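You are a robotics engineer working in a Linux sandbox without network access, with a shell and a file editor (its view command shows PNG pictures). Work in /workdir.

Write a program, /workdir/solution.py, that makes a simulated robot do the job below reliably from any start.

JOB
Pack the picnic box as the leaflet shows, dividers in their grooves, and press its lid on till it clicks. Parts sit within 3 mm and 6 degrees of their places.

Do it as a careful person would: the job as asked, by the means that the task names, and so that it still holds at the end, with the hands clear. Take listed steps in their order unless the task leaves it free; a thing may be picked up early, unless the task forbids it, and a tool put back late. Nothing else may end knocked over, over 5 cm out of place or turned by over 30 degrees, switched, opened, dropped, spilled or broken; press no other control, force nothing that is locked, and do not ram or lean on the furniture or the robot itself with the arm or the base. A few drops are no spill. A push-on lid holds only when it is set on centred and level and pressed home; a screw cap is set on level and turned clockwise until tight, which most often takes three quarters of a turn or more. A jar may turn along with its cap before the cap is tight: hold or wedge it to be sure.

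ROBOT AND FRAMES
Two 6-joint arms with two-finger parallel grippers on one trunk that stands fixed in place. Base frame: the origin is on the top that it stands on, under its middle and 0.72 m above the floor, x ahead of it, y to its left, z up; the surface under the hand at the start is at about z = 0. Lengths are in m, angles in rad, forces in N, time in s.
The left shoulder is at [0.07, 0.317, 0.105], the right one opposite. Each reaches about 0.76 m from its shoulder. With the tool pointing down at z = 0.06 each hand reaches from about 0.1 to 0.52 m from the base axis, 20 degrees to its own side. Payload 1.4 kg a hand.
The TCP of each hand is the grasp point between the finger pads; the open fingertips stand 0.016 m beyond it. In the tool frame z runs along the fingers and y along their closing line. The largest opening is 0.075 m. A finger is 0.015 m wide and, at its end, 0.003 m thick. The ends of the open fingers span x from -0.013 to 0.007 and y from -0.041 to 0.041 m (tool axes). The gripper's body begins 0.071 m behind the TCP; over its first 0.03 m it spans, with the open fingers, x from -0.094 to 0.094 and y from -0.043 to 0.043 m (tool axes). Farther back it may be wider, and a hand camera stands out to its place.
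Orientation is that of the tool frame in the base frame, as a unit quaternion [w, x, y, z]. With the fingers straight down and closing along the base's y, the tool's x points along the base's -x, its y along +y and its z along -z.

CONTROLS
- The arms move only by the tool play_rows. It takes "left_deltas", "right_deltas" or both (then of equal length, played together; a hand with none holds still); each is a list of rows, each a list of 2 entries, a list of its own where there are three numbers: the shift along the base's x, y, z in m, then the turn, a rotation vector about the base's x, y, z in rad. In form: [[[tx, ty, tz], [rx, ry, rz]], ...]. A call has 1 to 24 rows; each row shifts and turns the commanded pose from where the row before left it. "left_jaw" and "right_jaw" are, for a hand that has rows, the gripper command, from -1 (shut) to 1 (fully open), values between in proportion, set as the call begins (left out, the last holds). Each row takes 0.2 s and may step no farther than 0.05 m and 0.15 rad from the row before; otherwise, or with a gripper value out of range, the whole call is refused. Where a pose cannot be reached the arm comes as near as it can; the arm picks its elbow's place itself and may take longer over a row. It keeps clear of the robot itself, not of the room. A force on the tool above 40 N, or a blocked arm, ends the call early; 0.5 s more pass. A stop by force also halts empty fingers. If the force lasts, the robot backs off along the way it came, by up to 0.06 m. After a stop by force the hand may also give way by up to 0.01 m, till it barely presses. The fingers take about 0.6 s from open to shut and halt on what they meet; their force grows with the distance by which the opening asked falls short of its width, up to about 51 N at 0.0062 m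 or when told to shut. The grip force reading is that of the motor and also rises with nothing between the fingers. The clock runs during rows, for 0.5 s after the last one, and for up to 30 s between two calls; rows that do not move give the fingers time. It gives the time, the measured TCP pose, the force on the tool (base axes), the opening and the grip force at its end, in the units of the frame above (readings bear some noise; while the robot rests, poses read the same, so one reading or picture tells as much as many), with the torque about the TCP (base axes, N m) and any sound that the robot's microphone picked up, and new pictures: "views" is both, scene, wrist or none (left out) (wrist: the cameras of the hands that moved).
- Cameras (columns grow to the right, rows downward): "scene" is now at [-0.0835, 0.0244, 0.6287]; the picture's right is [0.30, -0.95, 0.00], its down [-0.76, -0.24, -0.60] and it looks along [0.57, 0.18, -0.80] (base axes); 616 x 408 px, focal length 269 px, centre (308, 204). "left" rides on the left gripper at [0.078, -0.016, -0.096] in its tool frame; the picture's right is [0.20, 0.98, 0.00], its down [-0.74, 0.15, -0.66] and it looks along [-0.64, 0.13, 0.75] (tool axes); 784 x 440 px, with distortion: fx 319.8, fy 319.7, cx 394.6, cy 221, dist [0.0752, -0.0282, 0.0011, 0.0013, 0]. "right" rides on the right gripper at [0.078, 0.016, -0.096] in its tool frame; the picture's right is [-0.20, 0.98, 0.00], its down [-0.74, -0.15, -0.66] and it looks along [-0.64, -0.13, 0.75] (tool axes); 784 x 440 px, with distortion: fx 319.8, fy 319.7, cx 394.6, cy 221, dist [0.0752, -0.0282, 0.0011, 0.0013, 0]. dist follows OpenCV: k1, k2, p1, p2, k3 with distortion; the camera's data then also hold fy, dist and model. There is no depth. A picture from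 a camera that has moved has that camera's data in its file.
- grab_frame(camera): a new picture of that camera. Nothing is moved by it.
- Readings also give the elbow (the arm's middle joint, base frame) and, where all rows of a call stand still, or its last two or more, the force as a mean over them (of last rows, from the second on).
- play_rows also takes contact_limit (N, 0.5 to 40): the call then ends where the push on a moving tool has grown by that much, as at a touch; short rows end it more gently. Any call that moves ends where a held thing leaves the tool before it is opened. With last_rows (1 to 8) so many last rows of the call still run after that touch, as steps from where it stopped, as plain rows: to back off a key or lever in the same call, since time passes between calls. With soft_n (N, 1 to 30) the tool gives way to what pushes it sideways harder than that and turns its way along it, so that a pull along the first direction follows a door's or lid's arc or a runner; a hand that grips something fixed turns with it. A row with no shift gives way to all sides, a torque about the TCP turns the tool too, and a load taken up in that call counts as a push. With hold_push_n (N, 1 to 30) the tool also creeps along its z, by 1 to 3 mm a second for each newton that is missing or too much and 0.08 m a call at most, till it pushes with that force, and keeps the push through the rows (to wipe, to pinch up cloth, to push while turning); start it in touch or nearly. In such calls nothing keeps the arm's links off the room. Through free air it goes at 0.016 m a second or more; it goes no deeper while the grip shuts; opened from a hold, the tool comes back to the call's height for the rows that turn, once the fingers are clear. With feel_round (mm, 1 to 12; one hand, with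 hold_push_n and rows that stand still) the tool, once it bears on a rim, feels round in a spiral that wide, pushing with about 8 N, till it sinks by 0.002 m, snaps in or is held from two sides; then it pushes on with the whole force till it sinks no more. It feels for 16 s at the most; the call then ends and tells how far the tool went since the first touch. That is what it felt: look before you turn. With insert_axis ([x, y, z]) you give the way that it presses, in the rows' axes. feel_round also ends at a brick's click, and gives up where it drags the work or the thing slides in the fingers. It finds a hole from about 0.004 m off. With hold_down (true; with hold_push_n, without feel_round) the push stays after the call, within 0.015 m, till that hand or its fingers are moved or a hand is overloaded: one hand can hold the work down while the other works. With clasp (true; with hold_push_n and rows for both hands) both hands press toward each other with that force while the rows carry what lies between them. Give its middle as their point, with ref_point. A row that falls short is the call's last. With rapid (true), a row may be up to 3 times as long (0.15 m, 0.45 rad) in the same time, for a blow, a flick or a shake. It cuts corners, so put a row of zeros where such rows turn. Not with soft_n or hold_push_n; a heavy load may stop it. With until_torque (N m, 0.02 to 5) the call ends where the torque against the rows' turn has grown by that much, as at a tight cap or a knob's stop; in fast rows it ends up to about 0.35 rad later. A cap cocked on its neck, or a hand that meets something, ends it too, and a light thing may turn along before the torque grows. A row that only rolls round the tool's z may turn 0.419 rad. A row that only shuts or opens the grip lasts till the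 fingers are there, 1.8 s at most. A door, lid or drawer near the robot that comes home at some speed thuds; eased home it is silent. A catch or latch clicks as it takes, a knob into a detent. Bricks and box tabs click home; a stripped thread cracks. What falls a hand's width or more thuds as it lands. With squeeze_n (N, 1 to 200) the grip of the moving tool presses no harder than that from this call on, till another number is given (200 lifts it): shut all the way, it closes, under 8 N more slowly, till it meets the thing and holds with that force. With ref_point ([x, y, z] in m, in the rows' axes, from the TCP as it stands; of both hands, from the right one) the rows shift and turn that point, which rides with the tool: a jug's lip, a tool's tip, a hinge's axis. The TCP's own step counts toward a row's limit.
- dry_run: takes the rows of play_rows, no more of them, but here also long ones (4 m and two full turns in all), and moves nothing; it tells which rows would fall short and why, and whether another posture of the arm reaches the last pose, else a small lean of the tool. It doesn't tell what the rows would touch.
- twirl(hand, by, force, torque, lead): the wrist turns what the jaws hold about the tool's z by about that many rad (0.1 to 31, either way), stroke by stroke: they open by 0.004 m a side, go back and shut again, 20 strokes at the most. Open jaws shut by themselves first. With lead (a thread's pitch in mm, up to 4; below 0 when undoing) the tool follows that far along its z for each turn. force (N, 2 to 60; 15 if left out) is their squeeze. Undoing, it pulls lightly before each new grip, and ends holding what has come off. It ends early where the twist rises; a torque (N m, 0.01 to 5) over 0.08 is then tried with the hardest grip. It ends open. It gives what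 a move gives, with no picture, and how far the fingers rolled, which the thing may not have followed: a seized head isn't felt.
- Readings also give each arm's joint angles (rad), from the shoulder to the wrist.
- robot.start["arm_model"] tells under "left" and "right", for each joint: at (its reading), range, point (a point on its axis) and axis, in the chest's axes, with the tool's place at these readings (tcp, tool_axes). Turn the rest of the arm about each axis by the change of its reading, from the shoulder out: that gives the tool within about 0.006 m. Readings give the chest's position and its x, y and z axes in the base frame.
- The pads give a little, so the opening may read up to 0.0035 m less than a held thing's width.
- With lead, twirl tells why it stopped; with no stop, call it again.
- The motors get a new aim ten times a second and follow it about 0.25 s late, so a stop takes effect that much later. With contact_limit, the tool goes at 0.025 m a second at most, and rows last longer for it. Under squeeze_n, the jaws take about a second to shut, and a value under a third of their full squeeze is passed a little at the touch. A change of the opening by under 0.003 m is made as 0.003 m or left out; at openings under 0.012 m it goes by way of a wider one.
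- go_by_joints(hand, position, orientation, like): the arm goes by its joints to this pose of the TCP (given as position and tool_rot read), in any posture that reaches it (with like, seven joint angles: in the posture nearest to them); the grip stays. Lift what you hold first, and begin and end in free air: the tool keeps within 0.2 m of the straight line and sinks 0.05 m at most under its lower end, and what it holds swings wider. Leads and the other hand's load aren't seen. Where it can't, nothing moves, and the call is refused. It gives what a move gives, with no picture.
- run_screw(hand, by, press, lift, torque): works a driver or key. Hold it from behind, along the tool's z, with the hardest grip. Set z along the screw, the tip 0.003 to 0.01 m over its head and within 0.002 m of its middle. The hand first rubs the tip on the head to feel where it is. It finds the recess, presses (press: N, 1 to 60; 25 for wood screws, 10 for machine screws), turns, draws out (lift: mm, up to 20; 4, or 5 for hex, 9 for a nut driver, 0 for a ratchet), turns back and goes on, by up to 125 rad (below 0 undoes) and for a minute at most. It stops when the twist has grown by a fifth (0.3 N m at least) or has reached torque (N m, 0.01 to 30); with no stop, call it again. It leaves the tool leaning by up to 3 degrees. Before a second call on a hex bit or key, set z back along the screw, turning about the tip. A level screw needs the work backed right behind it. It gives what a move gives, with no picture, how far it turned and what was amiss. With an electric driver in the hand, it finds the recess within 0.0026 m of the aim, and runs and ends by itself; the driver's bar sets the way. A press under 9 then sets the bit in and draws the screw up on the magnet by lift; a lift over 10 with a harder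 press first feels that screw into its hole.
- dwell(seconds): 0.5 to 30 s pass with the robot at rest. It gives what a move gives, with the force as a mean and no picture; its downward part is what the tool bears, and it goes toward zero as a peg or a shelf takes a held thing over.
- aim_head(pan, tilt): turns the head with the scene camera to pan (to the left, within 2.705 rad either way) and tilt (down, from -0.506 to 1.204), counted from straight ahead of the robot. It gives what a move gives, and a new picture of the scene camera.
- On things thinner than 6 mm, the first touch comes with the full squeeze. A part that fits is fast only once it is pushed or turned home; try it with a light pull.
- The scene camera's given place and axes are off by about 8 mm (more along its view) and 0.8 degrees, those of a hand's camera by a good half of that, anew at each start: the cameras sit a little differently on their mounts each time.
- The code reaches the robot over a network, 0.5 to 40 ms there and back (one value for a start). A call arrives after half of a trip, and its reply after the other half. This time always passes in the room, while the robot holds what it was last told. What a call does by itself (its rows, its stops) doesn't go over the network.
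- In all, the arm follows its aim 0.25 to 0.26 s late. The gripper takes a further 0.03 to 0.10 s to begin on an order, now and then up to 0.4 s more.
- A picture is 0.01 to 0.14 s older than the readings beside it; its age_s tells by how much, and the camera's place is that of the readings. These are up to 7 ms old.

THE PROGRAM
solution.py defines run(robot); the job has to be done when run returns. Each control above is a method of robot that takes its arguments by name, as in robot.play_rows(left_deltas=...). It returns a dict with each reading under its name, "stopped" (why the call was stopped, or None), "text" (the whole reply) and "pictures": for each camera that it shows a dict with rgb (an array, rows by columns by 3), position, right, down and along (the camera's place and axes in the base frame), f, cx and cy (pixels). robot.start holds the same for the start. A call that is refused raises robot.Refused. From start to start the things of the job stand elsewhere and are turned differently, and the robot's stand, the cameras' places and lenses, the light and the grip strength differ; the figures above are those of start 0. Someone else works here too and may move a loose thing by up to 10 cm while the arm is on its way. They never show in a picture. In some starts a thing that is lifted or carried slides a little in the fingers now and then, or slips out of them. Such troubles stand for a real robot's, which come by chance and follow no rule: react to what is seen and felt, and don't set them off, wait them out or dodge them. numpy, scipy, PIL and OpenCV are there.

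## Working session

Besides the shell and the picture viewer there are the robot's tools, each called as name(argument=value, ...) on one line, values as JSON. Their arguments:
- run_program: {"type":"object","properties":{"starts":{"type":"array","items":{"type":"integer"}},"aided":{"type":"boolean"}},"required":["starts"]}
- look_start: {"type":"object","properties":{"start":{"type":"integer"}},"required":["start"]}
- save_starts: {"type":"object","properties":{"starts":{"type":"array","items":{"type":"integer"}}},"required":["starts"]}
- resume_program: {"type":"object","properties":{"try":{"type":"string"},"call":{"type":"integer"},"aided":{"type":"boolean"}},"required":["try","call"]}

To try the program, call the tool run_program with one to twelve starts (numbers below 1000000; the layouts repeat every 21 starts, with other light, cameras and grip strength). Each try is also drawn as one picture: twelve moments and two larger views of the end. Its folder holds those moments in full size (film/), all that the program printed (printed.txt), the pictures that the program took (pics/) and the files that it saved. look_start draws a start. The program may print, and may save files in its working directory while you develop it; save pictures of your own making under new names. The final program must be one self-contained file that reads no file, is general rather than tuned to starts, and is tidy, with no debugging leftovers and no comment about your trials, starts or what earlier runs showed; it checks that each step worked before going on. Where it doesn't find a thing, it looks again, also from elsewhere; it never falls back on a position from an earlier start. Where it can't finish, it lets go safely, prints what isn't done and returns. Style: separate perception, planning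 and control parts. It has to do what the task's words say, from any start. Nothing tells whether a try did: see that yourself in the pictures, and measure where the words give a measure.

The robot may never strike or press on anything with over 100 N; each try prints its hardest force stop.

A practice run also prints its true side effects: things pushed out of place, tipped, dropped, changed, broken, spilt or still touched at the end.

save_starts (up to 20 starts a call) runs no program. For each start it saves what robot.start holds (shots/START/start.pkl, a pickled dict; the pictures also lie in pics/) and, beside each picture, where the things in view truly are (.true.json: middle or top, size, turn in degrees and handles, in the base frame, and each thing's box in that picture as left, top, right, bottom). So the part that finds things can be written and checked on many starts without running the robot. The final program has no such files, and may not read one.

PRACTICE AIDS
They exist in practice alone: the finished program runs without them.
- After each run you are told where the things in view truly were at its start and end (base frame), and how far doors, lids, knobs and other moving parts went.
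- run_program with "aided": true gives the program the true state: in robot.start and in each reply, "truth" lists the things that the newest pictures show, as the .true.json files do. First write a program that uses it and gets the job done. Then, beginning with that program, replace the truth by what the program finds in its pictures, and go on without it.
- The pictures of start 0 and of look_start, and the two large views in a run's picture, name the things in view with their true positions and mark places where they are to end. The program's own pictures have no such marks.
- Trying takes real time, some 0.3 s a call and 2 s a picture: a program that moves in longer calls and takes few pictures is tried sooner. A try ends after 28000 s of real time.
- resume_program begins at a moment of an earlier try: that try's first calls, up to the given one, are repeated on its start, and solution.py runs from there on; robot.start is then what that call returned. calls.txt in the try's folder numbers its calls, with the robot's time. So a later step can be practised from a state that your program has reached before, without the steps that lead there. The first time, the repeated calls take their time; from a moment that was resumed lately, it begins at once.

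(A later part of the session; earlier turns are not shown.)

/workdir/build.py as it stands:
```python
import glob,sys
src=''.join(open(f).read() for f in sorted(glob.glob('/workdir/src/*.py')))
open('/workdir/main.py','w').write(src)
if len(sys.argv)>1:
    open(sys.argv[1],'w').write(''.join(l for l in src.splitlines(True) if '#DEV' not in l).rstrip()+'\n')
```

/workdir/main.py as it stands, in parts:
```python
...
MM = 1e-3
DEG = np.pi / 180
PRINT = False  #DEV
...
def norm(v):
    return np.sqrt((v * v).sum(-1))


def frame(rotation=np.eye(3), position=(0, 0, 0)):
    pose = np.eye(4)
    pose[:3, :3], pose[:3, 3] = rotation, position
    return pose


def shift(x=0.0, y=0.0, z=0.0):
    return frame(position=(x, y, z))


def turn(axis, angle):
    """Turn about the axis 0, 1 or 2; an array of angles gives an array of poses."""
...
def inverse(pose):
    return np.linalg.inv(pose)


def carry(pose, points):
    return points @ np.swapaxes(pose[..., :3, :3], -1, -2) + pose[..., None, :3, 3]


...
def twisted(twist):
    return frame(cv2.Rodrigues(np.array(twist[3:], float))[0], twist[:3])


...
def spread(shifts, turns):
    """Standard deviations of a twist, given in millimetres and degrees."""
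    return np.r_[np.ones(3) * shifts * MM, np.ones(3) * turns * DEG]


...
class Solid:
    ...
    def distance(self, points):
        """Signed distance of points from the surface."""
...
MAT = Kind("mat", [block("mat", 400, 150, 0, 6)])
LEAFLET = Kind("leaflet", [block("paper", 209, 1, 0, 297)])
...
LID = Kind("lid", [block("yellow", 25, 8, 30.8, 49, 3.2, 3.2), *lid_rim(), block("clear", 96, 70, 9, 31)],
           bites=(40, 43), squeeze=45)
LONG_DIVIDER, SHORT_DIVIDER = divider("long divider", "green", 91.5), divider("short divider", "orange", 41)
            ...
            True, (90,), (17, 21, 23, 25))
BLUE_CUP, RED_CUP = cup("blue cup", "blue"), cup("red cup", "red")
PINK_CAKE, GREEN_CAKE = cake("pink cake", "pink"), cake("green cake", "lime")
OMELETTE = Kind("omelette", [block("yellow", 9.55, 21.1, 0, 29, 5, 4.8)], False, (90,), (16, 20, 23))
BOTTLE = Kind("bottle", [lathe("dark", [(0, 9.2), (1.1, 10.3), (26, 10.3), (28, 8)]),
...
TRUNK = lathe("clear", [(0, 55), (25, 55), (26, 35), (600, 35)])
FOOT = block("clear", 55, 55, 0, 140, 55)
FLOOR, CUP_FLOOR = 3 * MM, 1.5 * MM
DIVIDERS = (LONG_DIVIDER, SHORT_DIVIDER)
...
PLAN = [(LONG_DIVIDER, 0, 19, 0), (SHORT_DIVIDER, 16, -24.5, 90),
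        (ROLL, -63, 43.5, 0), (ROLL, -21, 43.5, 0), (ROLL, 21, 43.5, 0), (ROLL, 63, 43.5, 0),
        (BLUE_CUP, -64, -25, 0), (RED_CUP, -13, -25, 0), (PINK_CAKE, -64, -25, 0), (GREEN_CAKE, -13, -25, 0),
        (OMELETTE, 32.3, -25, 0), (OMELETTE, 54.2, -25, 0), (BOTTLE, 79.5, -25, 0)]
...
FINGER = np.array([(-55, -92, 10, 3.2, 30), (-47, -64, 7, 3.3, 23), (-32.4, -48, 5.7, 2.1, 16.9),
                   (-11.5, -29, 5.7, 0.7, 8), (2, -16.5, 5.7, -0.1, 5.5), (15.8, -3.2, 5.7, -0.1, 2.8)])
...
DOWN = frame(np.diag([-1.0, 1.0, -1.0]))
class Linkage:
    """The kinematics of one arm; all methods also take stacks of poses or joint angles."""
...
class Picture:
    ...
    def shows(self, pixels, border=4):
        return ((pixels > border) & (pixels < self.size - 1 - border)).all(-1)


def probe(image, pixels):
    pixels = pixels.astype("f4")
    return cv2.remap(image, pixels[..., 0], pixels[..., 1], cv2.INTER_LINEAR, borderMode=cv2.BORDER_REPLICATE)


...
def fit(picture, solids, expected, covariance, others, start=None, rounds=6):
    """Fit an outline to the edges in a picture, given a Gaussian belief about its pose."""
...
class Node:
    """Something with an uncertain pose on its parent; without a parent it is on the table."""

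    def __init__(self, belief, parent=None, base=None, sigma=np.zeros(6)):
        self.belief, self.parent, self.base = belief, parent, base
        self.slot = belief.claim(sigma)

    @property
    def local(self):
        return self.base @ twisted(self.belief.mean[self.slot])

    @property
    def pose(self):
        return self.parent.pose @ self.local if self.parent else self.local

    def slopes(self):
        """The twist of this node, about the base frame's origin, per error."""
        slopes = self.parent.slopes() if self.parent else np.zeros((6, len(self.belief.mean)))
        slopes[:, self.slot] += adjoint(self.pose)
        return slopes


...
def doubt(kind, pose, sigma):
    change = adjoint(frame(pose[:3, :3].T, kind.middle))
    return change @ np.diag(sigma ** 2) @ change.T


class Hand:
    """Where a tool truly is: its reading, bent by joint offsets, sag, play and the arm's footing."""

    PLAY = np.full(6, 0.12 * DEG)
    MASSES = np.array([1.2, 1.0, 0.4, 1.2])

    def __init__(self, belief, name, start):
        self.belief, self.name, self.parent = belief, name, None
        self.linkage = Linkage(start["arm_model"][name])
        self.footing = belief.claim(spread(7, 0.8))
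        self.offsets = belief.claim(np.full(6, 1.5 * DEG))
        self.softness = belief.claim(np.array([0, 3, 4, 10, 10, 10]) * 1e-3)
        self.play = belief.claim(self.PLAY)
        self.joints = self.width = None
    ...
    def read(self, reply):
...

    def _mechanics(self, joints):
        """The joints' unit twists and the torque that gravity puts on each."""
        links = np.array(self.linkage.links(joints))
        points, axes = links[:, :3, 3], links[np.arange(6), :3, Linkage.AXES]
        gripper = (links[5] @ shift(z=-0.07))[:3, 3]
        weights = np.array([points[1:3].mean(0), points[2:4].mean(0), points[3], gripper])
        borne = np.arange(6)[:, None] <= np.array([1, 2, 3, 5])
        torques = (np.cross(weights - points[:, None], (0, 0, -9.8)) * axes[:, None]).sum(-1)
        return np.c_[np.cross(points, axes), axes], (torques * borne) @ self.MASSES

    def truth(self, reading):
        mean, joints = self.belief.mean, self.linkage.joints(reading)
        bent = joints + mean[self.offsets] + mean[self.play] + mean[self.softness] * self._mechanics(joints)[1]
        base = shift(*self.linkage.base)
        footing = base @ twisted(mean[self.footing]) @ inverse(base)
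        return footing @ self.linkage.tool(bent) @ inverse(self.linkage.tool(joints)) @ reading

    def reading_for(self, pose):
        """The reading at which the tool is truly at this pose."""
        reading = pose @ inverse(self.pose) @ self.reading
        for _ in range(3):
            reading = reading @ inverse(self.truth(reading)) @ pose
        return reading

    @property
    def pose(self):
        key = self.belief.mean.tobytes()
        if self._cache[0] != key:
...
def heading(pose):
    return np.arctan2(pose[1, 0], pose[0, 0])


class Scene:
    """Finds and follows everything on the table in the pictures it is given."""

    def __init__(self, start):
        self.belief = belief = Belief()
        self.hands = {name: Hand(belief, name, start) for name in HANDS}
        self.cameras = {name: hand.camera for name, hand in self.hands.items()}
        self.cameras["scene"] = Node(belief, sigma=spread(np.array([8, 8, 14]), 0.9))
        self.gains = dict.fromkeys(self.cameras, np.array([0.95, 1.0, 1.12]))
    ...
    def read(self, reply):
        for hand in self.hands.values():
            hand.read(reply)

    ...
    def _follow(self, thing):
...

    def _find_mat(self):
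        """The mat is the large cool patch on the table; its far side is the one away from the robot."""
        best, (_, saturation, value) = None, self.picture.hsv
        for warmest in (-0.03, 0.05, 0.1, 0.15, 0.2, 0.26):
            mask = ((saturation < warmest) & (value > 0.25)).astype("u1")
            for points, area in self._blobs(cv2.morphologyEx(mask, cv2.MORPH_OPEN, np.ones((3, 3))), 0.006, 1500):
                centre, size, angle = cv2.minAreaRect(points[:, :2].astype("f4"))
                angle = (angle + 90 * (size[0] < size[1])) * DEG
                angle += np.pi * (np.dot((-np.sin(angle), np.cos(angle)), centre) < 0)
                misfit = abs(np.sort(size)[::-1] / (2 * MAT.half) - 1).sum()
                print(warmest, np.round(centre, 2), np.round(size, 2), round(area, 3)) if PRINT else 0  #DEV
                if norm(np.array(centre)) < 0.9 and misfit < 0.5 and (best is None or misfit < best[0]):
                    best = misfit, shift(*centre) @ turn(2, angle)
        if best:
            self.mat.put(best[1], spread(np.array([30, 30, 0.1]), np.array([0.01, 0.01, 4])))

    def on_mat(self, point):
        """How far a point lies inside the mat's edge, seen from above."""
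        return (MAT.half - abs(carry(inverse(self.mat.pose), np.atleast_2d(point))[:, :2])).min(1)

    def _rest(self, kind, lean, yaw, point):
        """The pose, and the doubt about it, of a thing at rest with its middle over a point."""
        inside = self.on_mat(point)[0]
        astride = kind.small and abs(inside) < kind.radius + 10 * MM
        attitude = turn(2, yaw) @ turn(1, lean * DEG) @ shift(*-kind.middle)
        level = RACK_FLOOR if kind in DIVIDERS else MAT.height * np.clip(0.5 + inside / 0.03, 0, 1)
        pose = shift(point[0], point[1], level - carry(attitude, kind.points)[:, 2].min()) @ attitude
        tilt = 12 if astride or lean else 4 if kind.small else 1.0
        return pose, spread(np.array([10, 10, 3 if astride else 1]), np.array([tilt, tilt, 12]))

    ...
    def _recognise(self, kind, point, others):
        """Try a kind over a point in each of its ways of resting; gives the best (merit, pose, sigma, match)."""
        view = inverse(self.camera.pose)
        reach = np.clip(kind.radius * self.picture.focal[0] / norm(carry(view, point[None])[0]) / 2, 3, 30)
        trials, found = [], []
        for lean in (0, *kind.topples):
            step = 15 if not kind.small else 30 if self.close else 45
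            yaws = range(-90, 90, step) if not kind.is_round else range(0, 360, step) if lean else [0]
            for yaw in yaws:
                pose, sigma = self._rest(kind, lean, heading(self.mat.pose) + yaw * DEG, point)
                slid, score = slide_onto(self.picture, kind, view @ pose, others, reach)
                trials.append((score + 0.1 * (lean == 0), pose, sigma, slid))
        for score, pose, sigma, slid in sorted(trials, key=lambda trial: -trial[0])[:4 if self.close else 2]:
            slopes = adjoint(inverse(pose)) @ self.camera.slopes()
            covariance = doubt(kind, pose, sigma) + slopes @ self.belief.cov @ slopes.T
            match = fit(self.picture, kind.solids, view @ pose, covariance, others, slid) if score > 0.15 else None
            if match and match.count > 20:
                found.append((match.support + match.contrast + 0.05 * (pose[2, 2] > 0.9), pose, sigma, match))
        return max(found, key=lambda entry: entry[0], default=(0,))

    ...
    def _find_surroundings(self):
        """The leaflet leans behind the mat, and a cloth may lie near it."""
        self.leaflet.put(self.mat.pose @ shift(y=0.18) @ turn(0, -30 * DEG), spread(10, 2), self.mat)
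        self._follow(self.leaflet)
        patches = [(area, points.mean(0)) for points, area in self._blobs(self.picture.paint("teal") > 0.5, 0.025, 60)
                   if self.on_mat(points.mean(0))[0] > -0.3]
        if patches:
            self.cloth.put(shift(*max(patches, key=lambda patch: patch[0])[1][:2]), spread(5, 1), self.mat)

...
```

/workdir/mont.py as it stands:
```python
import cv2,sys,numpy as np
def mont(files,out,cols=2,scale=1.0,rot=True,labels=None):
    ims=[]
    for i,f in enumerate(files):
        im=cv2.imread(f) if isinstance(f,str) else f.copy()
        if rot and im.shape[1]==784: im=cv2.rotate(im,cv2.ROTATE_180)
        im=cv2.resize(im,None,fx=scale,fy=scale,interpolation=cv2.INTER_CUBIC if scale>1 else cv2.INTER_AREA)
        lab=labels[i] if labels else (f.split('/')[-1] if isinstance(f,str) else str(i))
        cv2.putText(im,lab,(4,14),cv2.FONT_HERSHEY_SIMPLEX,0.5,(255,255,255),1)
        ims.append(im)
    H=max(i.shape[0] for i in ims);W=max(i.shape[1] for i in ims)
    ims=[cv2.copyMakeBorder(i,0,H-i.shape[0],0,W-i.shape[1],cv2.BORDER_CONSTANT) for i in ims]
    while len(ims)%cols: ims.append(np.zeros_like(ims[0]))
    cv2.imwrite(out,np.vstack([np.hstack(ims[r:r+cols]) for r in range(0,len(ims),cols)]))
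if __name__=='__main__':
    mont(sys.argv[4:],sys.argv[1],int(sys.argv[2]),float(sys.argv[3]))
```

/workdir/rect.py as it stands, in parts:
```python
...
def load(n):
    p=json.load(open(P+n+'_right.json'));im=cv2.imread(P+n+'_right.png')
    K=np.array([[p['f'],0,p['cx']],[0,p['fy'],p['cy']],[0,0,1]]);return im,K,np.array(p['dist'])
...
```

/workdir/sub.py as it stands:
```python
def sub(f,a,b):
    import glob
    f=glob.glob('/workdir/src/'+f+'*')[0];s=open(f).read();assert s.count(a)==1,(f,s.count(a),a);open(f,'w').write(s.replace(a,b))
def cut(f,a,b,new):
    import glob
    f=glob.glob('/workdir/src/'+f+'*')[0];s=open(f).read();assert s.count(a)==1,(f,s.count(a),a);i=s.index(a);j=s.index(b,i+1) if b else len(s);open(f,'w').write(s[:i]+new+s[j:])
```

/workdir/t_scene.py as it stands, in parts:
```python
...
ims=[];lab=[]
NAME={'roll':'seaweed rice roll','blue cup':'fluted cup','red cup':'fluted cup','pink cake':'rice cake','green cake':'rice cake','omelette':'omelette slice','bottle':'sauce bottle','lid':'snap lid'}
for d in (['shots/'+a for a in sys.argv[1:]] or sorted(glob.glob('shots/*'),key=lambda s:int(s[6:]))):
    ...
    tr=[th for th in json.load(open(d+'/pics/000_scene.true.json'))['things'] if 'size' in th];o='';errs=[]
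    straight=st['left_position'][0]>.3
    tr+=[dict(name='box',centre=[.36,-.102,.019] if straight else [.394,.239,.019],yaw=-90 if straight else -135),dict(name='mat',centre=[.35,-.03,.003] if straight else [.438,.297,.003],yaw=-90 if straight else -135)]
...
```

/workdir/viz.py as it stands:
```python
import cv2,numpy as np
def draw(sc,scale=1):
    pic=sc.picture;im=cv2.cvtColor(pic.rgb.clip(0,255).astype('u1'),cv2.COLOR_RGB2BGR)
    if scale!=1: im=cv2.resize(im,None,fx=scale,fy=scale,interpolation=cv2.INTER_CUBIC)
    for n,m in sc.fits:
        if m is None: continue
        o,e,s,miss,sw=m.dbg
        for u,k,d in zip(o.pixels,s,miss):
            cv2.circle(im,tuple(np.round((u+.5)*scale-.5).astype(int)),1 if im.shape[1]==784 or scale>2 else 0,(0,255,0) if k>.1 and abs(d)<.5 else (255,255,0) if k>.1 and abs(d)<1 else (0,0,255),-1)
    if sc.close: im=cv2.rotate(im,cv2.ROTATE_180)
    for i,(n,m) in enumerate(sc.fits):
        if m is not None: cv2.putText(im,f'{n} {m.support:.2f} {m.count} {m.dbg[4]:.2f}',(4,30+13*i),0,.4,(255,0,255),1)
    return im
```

View /workdir/v/a.png

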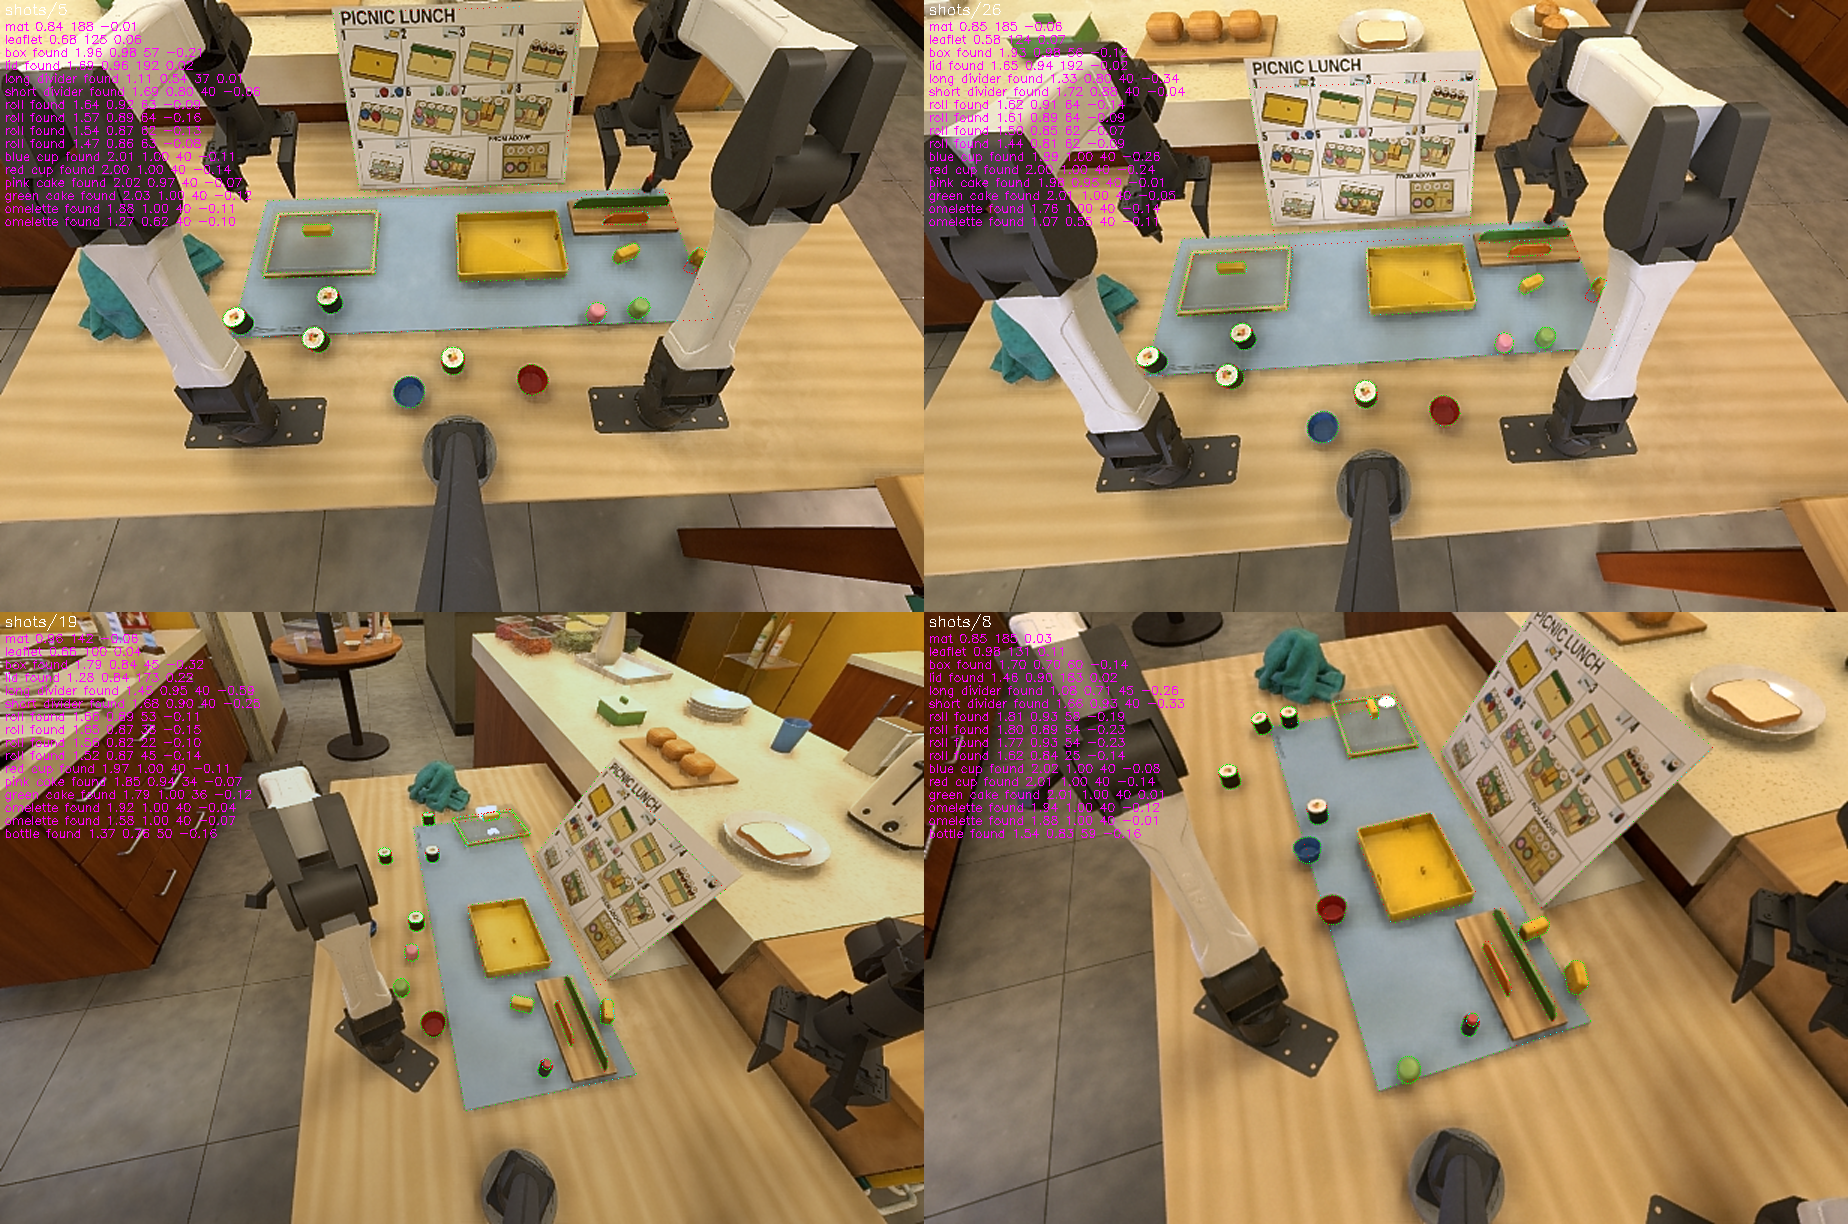

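```bash
cd /workdir && python3 - <<'E'
from sub import *
cut('d','    def _find_mat','    def on_mat','''    def _find_mat(self):
        """The mat is the cool rectangle on the warm table; its far side is the one away from the robot."""
        cell, (_, saturation, value) = 0.005, self.picture.hsv
        coolness = (1 - saturation / 0.35).clip(0, 1) * (value > 0.25)
        span = np.arange(-1.0, 1.0, cell)
        grid = np.stack(np.meshgrid(span, span, [MAT.height]), -1)[:, :, 0]
        length, width = np.round(2 * MAT.half / cell).astype(int)
        best = 0.25, None
        for yaw in np.arange(-180, 180, 3) * DEG:
            axes = turn(2, yaw)
            if axes[0, 1] > -0.1:
                pixels = self.picture.pixels(carry(inverse(self.camera.pose) @ axes, grid[len(span) // 2:]))
                plan = probe(coolness, pixels) * self.picture.shows(pixels)
                band, ends = cv2.blur(plan, (length, 5)), cv2.blur(plan, (5, width))
                sides = np.maximum(*(np.roll(band, k * (width // 2 + 3), 0) for k in (-1, 1)))
                ends = np.maximum(*(np.roll(ends, k * (length // 2 + 3), 1) for k in (-1, 1)))
                score = cv2.blur(plan, (length, width)) - 0.7 * sides - 0.3 * ends
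                row, column = np.unravel_index(score.argmax(), score.shape)
                if score.max() > best[0]:
                    best = score.max(), axes @ shift(span[column], row * cell)
        print(best[0]) if PRINT else 0  #DEV
        if best[1] is not None:
            self.mat.put(best[1], spread(np.array([20, 20, 0.1]), np.array([0.01, 0.01, 3])))

''')
sub('d','''        self.leaflet.put(self.mat.pose @ shift(y=0.18) @ turn(0, -30 * DEG), spread(10, 2), self.mat)
        self._follow(self.leaflet)
''','''        behind, sigma = self.mat.pose @ shift(y=0.18) @ turn(0, -30 * DEG), spread(np.array([15, 15, 1]), 1)
        match = fit(self.picture, LEAFLET.solids, inverse(self.camera.pose) @ behind, doubt(LEAFLET, behind, sigma), [])
        self.fits.append(("leaflet", match))  #DEV
        self.leaflet.put(self.camera.pose @ match.pose if match and match.support > 0.5 else behind, sigma, self.mat)
''')
sub('d','if match and match.count > 20:','if match and match.count > 20 and match.contrast > 0.3:')
E
cat > src/e_plan.py <<'E'
# ======================================================================================
# Planning
# ======================================================================================

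BITE = np.array([-1.3, 0, 10.5]) * MM   # the spot on the pads that is brought to a part
CRUISE = 68 * MM                        # everything on the table is lower than this
IMPOSSIBLE = 1e3


def _gripper_cloud():
    """Points on a shut gripper, and the side that each moves to as it opens."""
    points = []
    for z in (15.8, 14, 12, 10, 8, 5.5, 3, 0, -4, -8, -13, -19, -26, -35, -47, -55):
        back, front, inner, outer = (np.interp(z, FINGER[:, 0], column) for column in FINGER.T[1:])
        across = np.linspace(back, front, 4 if z > -10 else 5)
        points += [(x, side * outer, z, side) for side in (-1, 1) for x in across]
        points += [(x, side * inner, z, side) for side in (-1, 1) for x in (back, front)]
    points += [(x, y, z, 0) for x in (-94, -45, 10) for y in (-62, -25, 25, 62) for z in (-58, -95)]
    points += [(x, y, z, 0) for x, z in ((68, -96), (86, -89), (102, -108), (-80, -166)) for y in (-27, 0, 27)]
    points = np.array(points, float)
    return points[:, :3] * MM, points[:, 3:] * (0, 1, 0)


GRIPPER, GRIPPER_SIDES = _gripper_cloud()


def gripper_points(width):
    return GRIPPER + GRIPPER_SIDES * np.reshape(width, np.shape(width) + (1, 1)) / 2


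def clearance(points, obstacles, enough=20 * MM):
    """For each set of points, the distance to the table or the nearest (solid, pose)."""
    flat = points.reshape(-1, 3)
    room = np.minimum(flat[:, 2], enough)
    low, high = flat.min(0), flat.max(0)
    for solid, pose in obstacles:
        centre = pose[:3, :3] @ solid.centre + pose[:3, 3]
        extent = abs(pose[:3, :3]) @ (solid.high - solid.low) / 2 + enough
        if (centre + extent > low).all() and (centre - extent < high).all():
            near = np.flatnonzero(flat[:, 2] < centre[2] + extent[2])
            near = near[(abs(flat[near, :2] - centre[:2]) < extent[:2]).all(1)]
            room[near] = np.minimum(room[near], solid.distance(carry(inverse(pose), flat[near])))
    return room.reshape(points.shape[:-1]).min(-1)


@dataclass(eq=False)
class Grip:
    """A way of holding a part: the tool's pose in the part's frame, up to the part's symmetry."""
    tool: np.ndarray
    width: float
    cost: float
    final: bool     # whether the part may go into the box held like this


def spins(kind):
    return turn(2, np.arange(0, 360, 10 if kind.is_round else 180) * DEG)


def grips(kind):
    if kind in DIVIDERS:
        pitches, offsets = (0, 10, 20), (-42,) if kind is LONG_DIVIDER else (0,)
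    elif kind is LID:
        pitches, offsets = (-15, 0, 10, 20, 30, 40, 47, 54), (0,)
    else:
        pitches, offsets = (-44, -36, -15, 0, 10, 20, 30, 40, 47, 54), (0,) if kind.is_round else (0, -2.5)
    found = []
    for pitch, offset, (rank, bite) in itertools.product(pitches, offsets, enumerate(kind.bites)):
        sideways = (0, 90) if kind in (LID, OMELETTE) and rank == 0 and offset == 0 else (0,)
        for side, roll in itertools.product(sideways, (0, -14, 14) if pitch > 45 and rank == 0 else (0,)):
            tool = (turn(2, side * DEG) @ shift(offset * MM, 0, bite * MM) @ turn(0, roll * DEG)
                    @ turn(1, -pitch * DEG) @ DOWN @ shift(*-BITE))
            half = kind.solids[0].high[0 if side else 1]
            cost = ((pitch - 10 * kind.small) / 35) ** 2 + 0.15 * rank + 1.5 * (roll != 0) + 0.3 * (side != 0)
            final = not side and not roll and -20 < pitch <= (40 if kind.small else 20)
            found.append(Grip(tool, 2 * half, cost, final))
    return found


@dataclass
class Move:
    """One pick and set-down: the hand, its pose in the part's frame, and the part's next resting pose."""
    hand: Hand
    tool: np.ndarray
    width: float
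    opening: float
    spot: np.ndarray = None     # None for the part's place in the box


class Planner:
    """Chooses hands, grips, stops on the way and routes."""

    def __init__(self, scene):
        self.scene = scene
        self.hands = list(scene.hands.values())
        self.barred = []    # (hand, tool pose) that the robot would not reach

    def place(self, thing):
        """Where the leaflet puts a thing, in the base frame."""
        if thing.kind is LID:
            return self.scene.box.pose @ shift(z=20 * MM)
        kind, u, v, angle = PLAN[self.scene.parts.index(thing)]
        level = FLOOR + CUP_FLOOR * (kind in (PINK_CAKE, GREEN_CAKE))
        return self.scene.box.pose @ shift(u * MM, v * MM, level) @ turn(2, angle * DEG)

    def obstacles(self, *but):
        poses = [(t, t.pose) for t in self.scene.things if t.known and t not in but and not isinstance(t.parent, Hand)]
        fixed = [(TRUNK, np.eye(4))] + [(FOOT, shift(*hand.linkage.base)) for hand in self.hands]
        return [(solid, pose) for thing, pose in poses for solid in thing.solids] + fixed

    def _rate(self, thing, pose, tools, widths, gap):
        """Cost per hand of each tool pose (part's frame) on a thing at a pose, and the room it leaves."""
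        poses = pose @ tools
        slack = np.array([np.minimum(hand.linkage.slack(hand.readings_for(poses)),
                                     hand.linkage.slack(hand.readings_for(raised(hand, poses, 0.045))) + 0.03)
                          for hand in self.hands])
        for hand, barred in self.barred:
            alike = (norm(poses[..., :3, 3] - barred[:3, 3]) < 0.03) & (poses[..., :3, 0] @ barred[:3, 0] > 0.93)
            slack[self.hands.index(hand)][alike] = 0
        room = np.full(slack.shape[1:], -1.0)
        usable = slack.max(0) > 0.04
        if usable.any():
            own = [(solid, pose) for solid in thing.solids[1:] if thing.kind is LID]
            points = carry(poses[usable], gripper_points(np.broadcast_to(widths, usable.shape)[usable] + 2 * gap))
            room[usable] = clearance(points, self.obstacles(thing) + own, 10 * MM)
        cost = np.exp(-(slack.clip(0) - 0.04) / 0.12) + 2 * np.exp(-room.clip(0) / (1.5 * MM))
        return np.where((slack > 0.04) & (room > 0.2 * MM), cost, IMPOSSIBLE), room

    def choose(self, thing, prefer=None):
        """The best next move for a thing, straight into the box or by way of a free spot; None if there is none."""
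        kind, options = thing.kind, grips(thing.kind)
        tools = spins(kind) @ np.array([grip.tool for grip in options])[:, None]
        widths = np.array([[grip.width] for grip in options])
        own = np.array([grip.cost for grip in options])
        final = np.array([grip.final for grip in options])

        def rate(pose):
            return self._rate(thing, pose, tools, widths, 3.5 * MM)

        put = np.full((2, len(options)), IMPOSSIBLE)
        put[:, final] = self._rate(thing, self.place(thing), tools[final], widths[final], 1.5 * MM)[0].min(-1)
        pick, room = rate(thing.pose)
        if prefer:
            kept = inverse(thing.pose) @ prefer[1]
            pick += 0.5 * (3 - (tools[..., :3, :3] * kept[:3, :3]).sum((-1, -2))).clip(max=0.6)
            pick[1 - self.hands.index(prefer[0])] += 1
        take = pick.min(-1) + own
        best = (take + put).min(), (take + put).argmin(), None
        if kind not in DIVIDERS and best[0] > 3 and take.min() < IMPOSSIBLE:
            spots = self._free_spots(thing)
            for spot in spots:
                for pose in (spot @ turn(2, a) for a in np.arange(1 if kind.is_round else 6) * 30 * DEG):
                    there = rate(pose)[0].min(-1)
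                    total = take + there + (there + own + put).min() + 1.5
                    best = min(best, (total.min(), total.argmin(), pose), key=lambda entry: entry[0])
            if best[0] >= IMPOSSIBLE and spots:
                best = self._turn_over(thing, spots[0], take, rate, own + put)
        if best[0] >= IMPOSSIBLE:
            return None
        hand, option = np.unravel_index(best[1], take.shape)
        spin = pick[hand, option].argmin()
        gap = 3.5 * MM + np.clip(room[option, spin] - 3 * MM, 0, 4.5 * MM)
        move = Move(self.hands[hand], tools[option, spin], options[option].width, options[option].width + 2 * gap, best[2])
        move.cost = best[0], room[option, spin]  #DEV
        return move

    def _turn_over(self, thing, spot, take, rate, put):
        """Lay a toppled thing down again, pointing a way from which it can be stood up."""
        upright = rate(spot)[0].min(-1)
        onward = upright + (upright + put).min()
        best = IMPOSSIBLE, 0, None
        for yaw in np.arange(8) * 45 * DEG:
            pose = resting(thing.kind, spot @ turn(2, yaw) @ turn(1, 90 * DEG), spot[:3, 3])
            there = rate(pose)[0].min(-1)
            total = take + there + (there + onward).min()
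            best = min(best, (total.min(), total.argmin(), pose), key=lambda entry: entry[0])
        return best

    def _free_spots(self, thing):
        """Bare, level places to set a thing down: one handy for each arm, and one that both reach."""
        grid = np.stack(np.meshgrid(np.arange(-0.4, 0.4, 0.015), np.arange(-0.27, 0.13, 0.015), [0.0]), -1)
        points = carry(self.scene.mat.pose, grid.reshape(-1, 3))
        inside = self.scene.on_mat(points)
        size = thing.kind.radius if thing.kind.small else norm(thing.kind.half)
        room = clearance(points[:, None] + (0, 0, 0.017), self.obstacles(thing, self.scene.mat), 0.2, floor=False) - size
        level = (abs(inside) > size + 5 * MM) if thing.kind.small else inside > 0.07
        reach = np.array([norm(points - hand.linkage.base) for hand in self.hands])
        crowding = 2 * np.exp(-room / 0.025) + IMPOSSIBLE * ~(level & (room > 8 * MM)) + 0.3 * (inside < 0)
        awkward = ((reach - 0.33) / 0.13) ** 2
        points[:, 2] = MAT.height * (inside > 0)
        costs = [crowding + extra for extra in (*awkward, awkward.mean(0))]
        picks = dict.fromkeys(cost.argmin() for cost in costs if cost.min() < 4)
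        return [shift(*points[i]) @ turn(2, heading(self.scene.mat.pose)) for i in picks]

    def set_down(self, hand, thing, pose):
        """The held thing's pose, among those equal to this one, that suits the hand best; None if none does."""
        options = spins(thing.kind) if pose[2, 2] > 0.7 else np.eye(4)[None]
        tools = options @ inverse(thing.local)
        if thing.kind.is_round and len(options) == 1:
            options = spins(thing.kind)
            tools = options @ inverse(thing.local)
        cost, room = self._rate(thing, pose, tools, hand.width, 1.5 * MM, tolerance=1.5 * MM)
        best = cost[self.hands.index(hand)].argmin()
        return (pose @ options[best], room[best]) if cost[self.hands.index(hand), best] < IMPOSSIBLE else None

    def route(self, hand, start, goal, held=None):
        """Readings along a free way between two readings, clear of the table's things and the leaflet."""
        linkage, obstacles = hand.linkage, self.obstacles()
        cloud = np.vstack([gripper_points(hand.width)] + ([carry(held.local, held.kind.points)] if held else []))
        first, last = linkage.joints(start), linkage.joints(goal)
        share = np.linspace(0, 1, 41)
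        straight = linkage.tool(first + (last - first) * share[:, None])
        true = hand.pose @ inverse(hand.reading)
        lowest = carry(true @ straight, cloud)[..., 2].min(1)
        bulge = np.sin(share * np.pi).clip(0) ** 0.7
        sag = (np.minimum(np.interp(share, (0, 1), lowest[[0, -1]]), CRUISE) - lowest).clip(0)
        inward = linkage.base - straight[:, :3, 3] * (1, 1, 0)
        best = None
        for rise, retreat in ((0, 0), (0.02, 0), (0.04, 0), (0, 0.05), (0.04, 0.05), (0.02, 0.12), (0.06, 0.12), (0, -0.06)):
            way = straight.copy()
            way[:, 2, 3] += sag + rise * bulge
            way[:, :3, 3] += inward / norm(inward)[:, None] * retreat * bulge[:, None]
            room = clearance(carry(true @ way, cloud), obstacles, 15 * MM)
            merit = room.min() - min(room[0], room[-1]) - (linkage.slack(way[1:-1]).min() < 0.005)
            if best is None or merit > best[0]:
                best = merit, way
            if merit > -1 * MM:
                break
        return best[1]


def raised(hand, poses, height):
    """Tool poses lifted by a height, and drawn in as far as a stretched arm needs for that."""
    out = poses.copy()
    outward = (poses[..., :3, 3] - hand.linkage.base) * (1, 1, 0)
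    out[..., 2, 3] += height
    out[..., :3, 3] -= outward / norm(outward)[..., None] * (height * 0.3 * (norm(outward) > 0.55))[..., None]
    return out


def resting(kind, pose, point):
    """The pose moved so that the thing rests on the level of a point, with its middle above that point."""
    points = carry(pose, kind.points)
    middle = carry(pose, kind.middle[None])[0]
    return shift(point[0] - middle[0], point[1] - middle[1], point[2] - points[:, 2].min()) @ pose


E
python3 - <<'E'
import sys;sys.path.insert(0,'/workdir')
from sub import *
sub('e','def clearance(points, obstacles, enough=20 * MM):','def clearance(points, obstacles, enough, floor=True):')
sub('e','room = np.minimum(flat[:, 2], enough)','room = np.minimum(flat[:, 2], enough) if floor else np.full(len(flat), enough)')
sub('e','def _rate(self, thing, pose, tools, widths, gap):','def _rate(self, thing, pose, tools, widths, gap, tolerance=-0.2 * MM):')
sub('e','(room > 0.2 * MM), cost','(room > -tolerance), cost')
sub('e','2 * np.exp(-room.clip(0) / (1.5 * MM))','2 * np.exp(-room.clip(-2 * MM) / (1.5 * MM))')
sub('e','''        options = spins(thing.kind) if pose[2, 2] > 0.7 else np.eye(4)[None]
        tools = options @ inverse(thing.local)
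        if thing.kind.is_round and len(options) == 1:
            options = spins(thing.kind)
            tools = options @ inverse(thing.local)
        cost, room = self._rate(thing, pose, tools, hand.width''','''        options = spins(thing.kind)
        cost, room = self._rate(thing, pose, options @ inverse(thing.local), hand.width''')
cut('d','    def _mechanics','    @property\n    def pose(self):\n        key','''    def _mechanics(self, joints):
        """The joints' unit twists and the torque that gravity puts on each."""
        links = self.linkage.links(joints)
        points = np.stack([link[..., :3, 3] for link in links], -2)
        axes = np.stack([link[..., :3, axis] for link, axis in zip(links, Linkage.AXES)], -2)
        weights = self.SHARES @ points
        weights[..., 3, :] -= 0.07 * axes[..., 5, :]
        levers = weights[..., None, :, :] - points[..., None, :]
        torques = 9.8 * (levers[..., 0] * axes[..., 1:2] - levers[..., 1] * axes[..., 0:1])
        return np.concatenate([np.cross(points, axes), axes], -1), (torques * self.BORNE) @ self.MASSES

    def truth(self, reading):
        """The true tool pose at a reading, or at a stack of them."""
        mean, joints = self.belief.mean, self.linkage.joints(reading)
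        bent = joints + mean[self.offsets] + mean[self.play] + mean[self.softness] * self._mechanics(joints)[1]
        base = shift(*self.linkage.base)
        footing = base @ twisted(mean[self.footing]) @ inverse(base)
        return footing @ self.linkage.tool(bent) @ inverse(self.linkage.tool(joints)) @ reading

    def reading_for(self, pose, rounds=3):
        """The reading at which the tool is truly at a pose."""
        reading = pose
        for _ in range(rounds):
            reading = reading @ inverse(self.truth(reading)) @ pose
        return reading

''')
sub('d','''    MASSES = np.array([1.2, 1.0, 0.4, 1.2])
''','''    MASSES = np.array([1.2, 1.0, 0.4, 1.2])     # upper arm, forearm, wrist, gripper
    SHARES = np.array([[0, .5, .5, 0, 0, 0], [0, 0, .5, .5, 0, 0], [0, 0, 0, 1, 0, 0], [0, 0, 0, 0, 0, 1]])
    BORNE = np.arange(6)[:, None] <= np.array([1, 2, 3, 5])
''')
cut('e','        slack = np.array([np.minimum(','        for hand, barred','''        slack = []
        for hand in self.hands:
            readings = hand.reading_for(poses, rounds=1)
            slack.append(np.minimum(hand.linkage.slack(readings), hand.linkage.slack(raised(hand, readings, 0.045)) + 0.03))
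        slack = np.array(slack)
''')
sub('d','''        attitude = turn(2, yaw) @ turn(1, lean * DEG) @ shift(*-kind.middle)
''','')
sub('d','''        pose = shift(point[0], point[1], level - carry(attitude, kind.points)[:, 2].min()) @ attitude
''','''        pose = resting(kind, turn(2, yaw) @ turn(1, lean * DEG), (point[0], point[1], level))
''')
s=open('/workdir/src/e_plan.py').read();i=s.index('def resting');r=s[i:];open('/workdir/src/e_plan.py','w').write(s[:i])
sub('d','class Scene:',r+'class Scene:')
E
cat > t_plan.py <<'E'
from main import *
import pickle,glob,time,json,sys
np.set_printoptions(linewidth=200,suppress=True,precision=2)
NAME={'roll':'seaweed rice roll','blue cup':'fluted cup','red cup':'fluted cup','pink cake':'rice cake','green cake':'rice cake','omelette':'omelette slice','bottle':'sauce bottle','lid':'snap lid'}
def world(n):
    st=pickle.load(open(f'shots/{n}/start.pkl','rb'));sc=Scene(st);tr=[]
    for m in range(n,70,21):
        for f in glob.glob(f'shots/{m}/pics/*.true.json'):
            for t in json.load(open(f))['things']:
                if 'size' in t and not any(t['name']==x['name'] and norm(np.array(t['centre'])-x['centre'])<.01 for x in tr): tr.append(t)
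    straight=st['left_position'][0]>.3;M=shift(.35,-.03)@turn(2,-90*DEG) if straight else shift(.438,.297)@turn(2,-135*DEG);s=spread(1,1)
    sc.mat.put(M,s);sc.box.put(M@shift(.072,.01,.006),s);sc.rack.put(M@shift(.295,.075,.006),s);sc.leaflet.put(M@shift(y=.18)@turn(0,-30*DEG),s);sc.cloth.put(M@shift(-.54,-.08),s)
    for t in sc.parts+[sc.lid]:
        c=[x for x in tr if x['name']==NAME.get(t.kind.name,t.kind.name)]
        if c: x=c[0];tr.remove(x);t.put(shift(*x['centre'])@turn(2,x['yaw']*DEG)@turn(1,90*DEG*(x['tilt']>60))@shift(*-t.kind.middle),s)
    return sc
for n in [int(a) for a in sys.argv[1:]] or range(21):
    sc=world(n);pl=Planner(sc);o='';t0=time.time()
    for t in sc.parts+[sc.lid]:
        o+=' '+''.join(w[0] for w in t.kind.name.split()).upper()+':'
        for k in range(4):
            if not t.known: o+='?';break
            mv=pl.choose(t)
            if mv is None: o+='NONE(%.2f)'%norm(t.middle-mv0) if 0 else 'NONE';break
            z=mv.tool[:3,2];p=np.degrees(np.arctan2(-mv.tool[2,0]*-1,-mv.tool[2,2]))
            o+=f'{mv.hand.name[0]}{p:.0f}/{mv.cost[0]:.1f}'
            t.put(mv.hand.pose@inverse(mv.tool),spread(1,1),mv.hand);mv.hand.width=mv.width
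            r=pl.set_down(mv.hand,t,pl.place(t) if mv.spot is None else mv.spot)
            if r is None: o+='NOSET';break
            if mv.spot is None:
                if len(sys.argv)>1: P=inverse(sc.box.pose)@r[0]@mv.tool;o+=f'[fin{heading(P)/DEG%360-180:.0f} tip{(P@shift(z=.0158))[2,3]*1e3:.0f} room{r[1]*1e3:.1f}]'
                break
            t.put(r[0],spread(1,1));o+='>'
        t.put(pl.place(t),spread(1,1),sc.box)
    print(n,f'{time.time()-t0:.0f}s',o,flush=True)
E
python3 build.py && (python3 t_scene.py > v/scene.txt &  python3 t_plan.py 0 5; wait; cat v/scene.txt | cut -c1-110 | grep -v ') | left: \[\]')
```

```text
0 3s  LD:l0/0.2[fin180 tip20 room10.0] SD:l0/0.1[fin90 tip20 room10.0] R:l-40/1.3[fin90 tip19 room2.7] R:l-40/2.5[fin100 tip23 room0.6] R:l-40/2.5[fin100 tip23 room0.6] R:l0/1.3[fin50 tip23 room1.9] BC:l-10/0.1[fin170 tip12 room7.6] RC:l-10/0.1[fin170 tip12 room7.6] PC:l-10/1.3[fin140 tip25 room1.5] GC:l-10/1.3[fin130 tip25 room1.5] O:l-20/0.3[fin180 tip14 room3.9] O:r44/5.3>l-10/0.1[fin180 tip14 room5.0] B:l-10/0.2[fin-180 tip16 room3.5] L:NONE
5 2s  LD:r0/0.2[fin180 tip20 room10.0] SD:r0/0.2[fin90 tip20 room10.0] R:l-20/0.4[fin100 tip15 room3.6] R:r-40/2.5[fin100 tip23 room0.6] R:r-40/2.5[fin100 tip23 room0.6] R:r0/1.3[fin50 tip23 room1.9] BC:r-10/0.1[fin170 tip12 room7.6] RC:r-10/0.1[fin170 tip12 room7.6] PC:r-10/1.3[fin130 tip25 room1.5] GC:r-10/1.3[fin130 tip25 room1.5] O:r-20/0.2[fin180 tip14 room3.9] O:r-10/0.1[fin180 tip14 room5.0] B:r-10/0.3[fin180 tip16 room3.5] L:l0/2.7>r-20/0.8[fin180 tip58 room4.6]
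1 7.2s err 1.8  (23) -pink cake | left: []
2 4.0s err 3.8  (22) !lid(297,-1) | left: ['p lid']
3 4.3s err 1.8  (12) !roll(11,0) | left: [' roll']
4 3.1s err 2.7  (38) -bottle | left: ['ottle']
5 5.4s err 4.9  (19) !long divider(11,1) !roll(11,0) !omelette(15,0) -bottle | left: ['ottle', ' roll', 'slice
6 3.6s err 1.9  (13) !roll(472,0) | left: [' roll']
8 2.8s err 321.4  (455) !box(448,-1) -long divider -short divider !roll(146,0) !roll(148,0) !roll(321,0) !roll
9 2.4s err 226.9  (441) !box(447,1) -long divider -short divider !roll(91,0) !roll(138,0) !roll(448,0) !roll(1
10 6.3s err 2.7  (10) !roll(11,0) -green cake | left: [' roll', ' cake']
12 2.8s err 263.6  (446) !box(446,0) -long divider -short divider !roll(164,0) !roll(328,0) !roll(264,0) !roll
14 3.2s err 2.6  (3) -roll | left: []
16 5.1s err 2.6  (11) !omelette(555,0) | left: ['slice']
17 4.7s err 335.8  (259) !mat(0,-88) !box(367,1) -long divider -short divider !roll(374,0) !roll(229,0) !roll(
18 4.3s err 2.3  (8) -roll | left: [' roll']
19 4.0s err 2.8  (15) !roll(11,0) !roll(11,0) -blue cup | left: [' roll', ' roll', 'd cup']
20 3.6s err 2.8  (9) !roll(143,0) | left: [' roll']
21 4.4s err 3.0  (13) -roll | left: []
22 5.0s err 2.2  (4) -pink cake | left: []
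24 3.4s err 2.2  (9) !roll(11,0) | left: [' roll']
25 2.0s err 308.4  (454) !box(448,1) -long divider -short divider !roll(118,0) !roll(268,0) !roll(201,0) !roll
26 6.9s err 2.7  (5) !omelette(17,0) -bottle | left: ['ottle', 'slice']
28 2.5s err 357.2  (453) !box(448,0) -long divider -short divider !roll(340,0) !roll(256,0) !roll(447,0) !roll
29 3.1s err 3.3  (13) -pink cake | left: []
30 2.1s err 225.8  (438) !box(447,1) -long divider -short divider !roll(91,0) !roll(137,0) !roll(166,0) !roll(
31 2.9s err 270.2  (286) !mat(0,-88) !box(353,1) -long divider -short divider !roll(187,0) !roll(129,0) -roll 
32 2.4s err 294.8  (453) !box(447,1) -long divider -short divider !roll(113,0) !roll(192,0) !roll(269,0) !roll
47 5.2s err 1.8  (15) !roll(10,0) !omelette(13,0) -bottle | left: ['ottle', ' roll', 'slice']
52 3.9s err 4.2  (14) !long divider(10,1) !roll(11,0) -green cake | left: [' roll']
59 4.4s err 373.2  (259) !mat(0,-88) !box(359,1) !long divider(663,3) !short divider(665,-1) !roll(235,0) !rol
63 5.2s err 2.4  (18) !roll(11,0) !omelette(11,0) | left: [' roll', 'slice']
```

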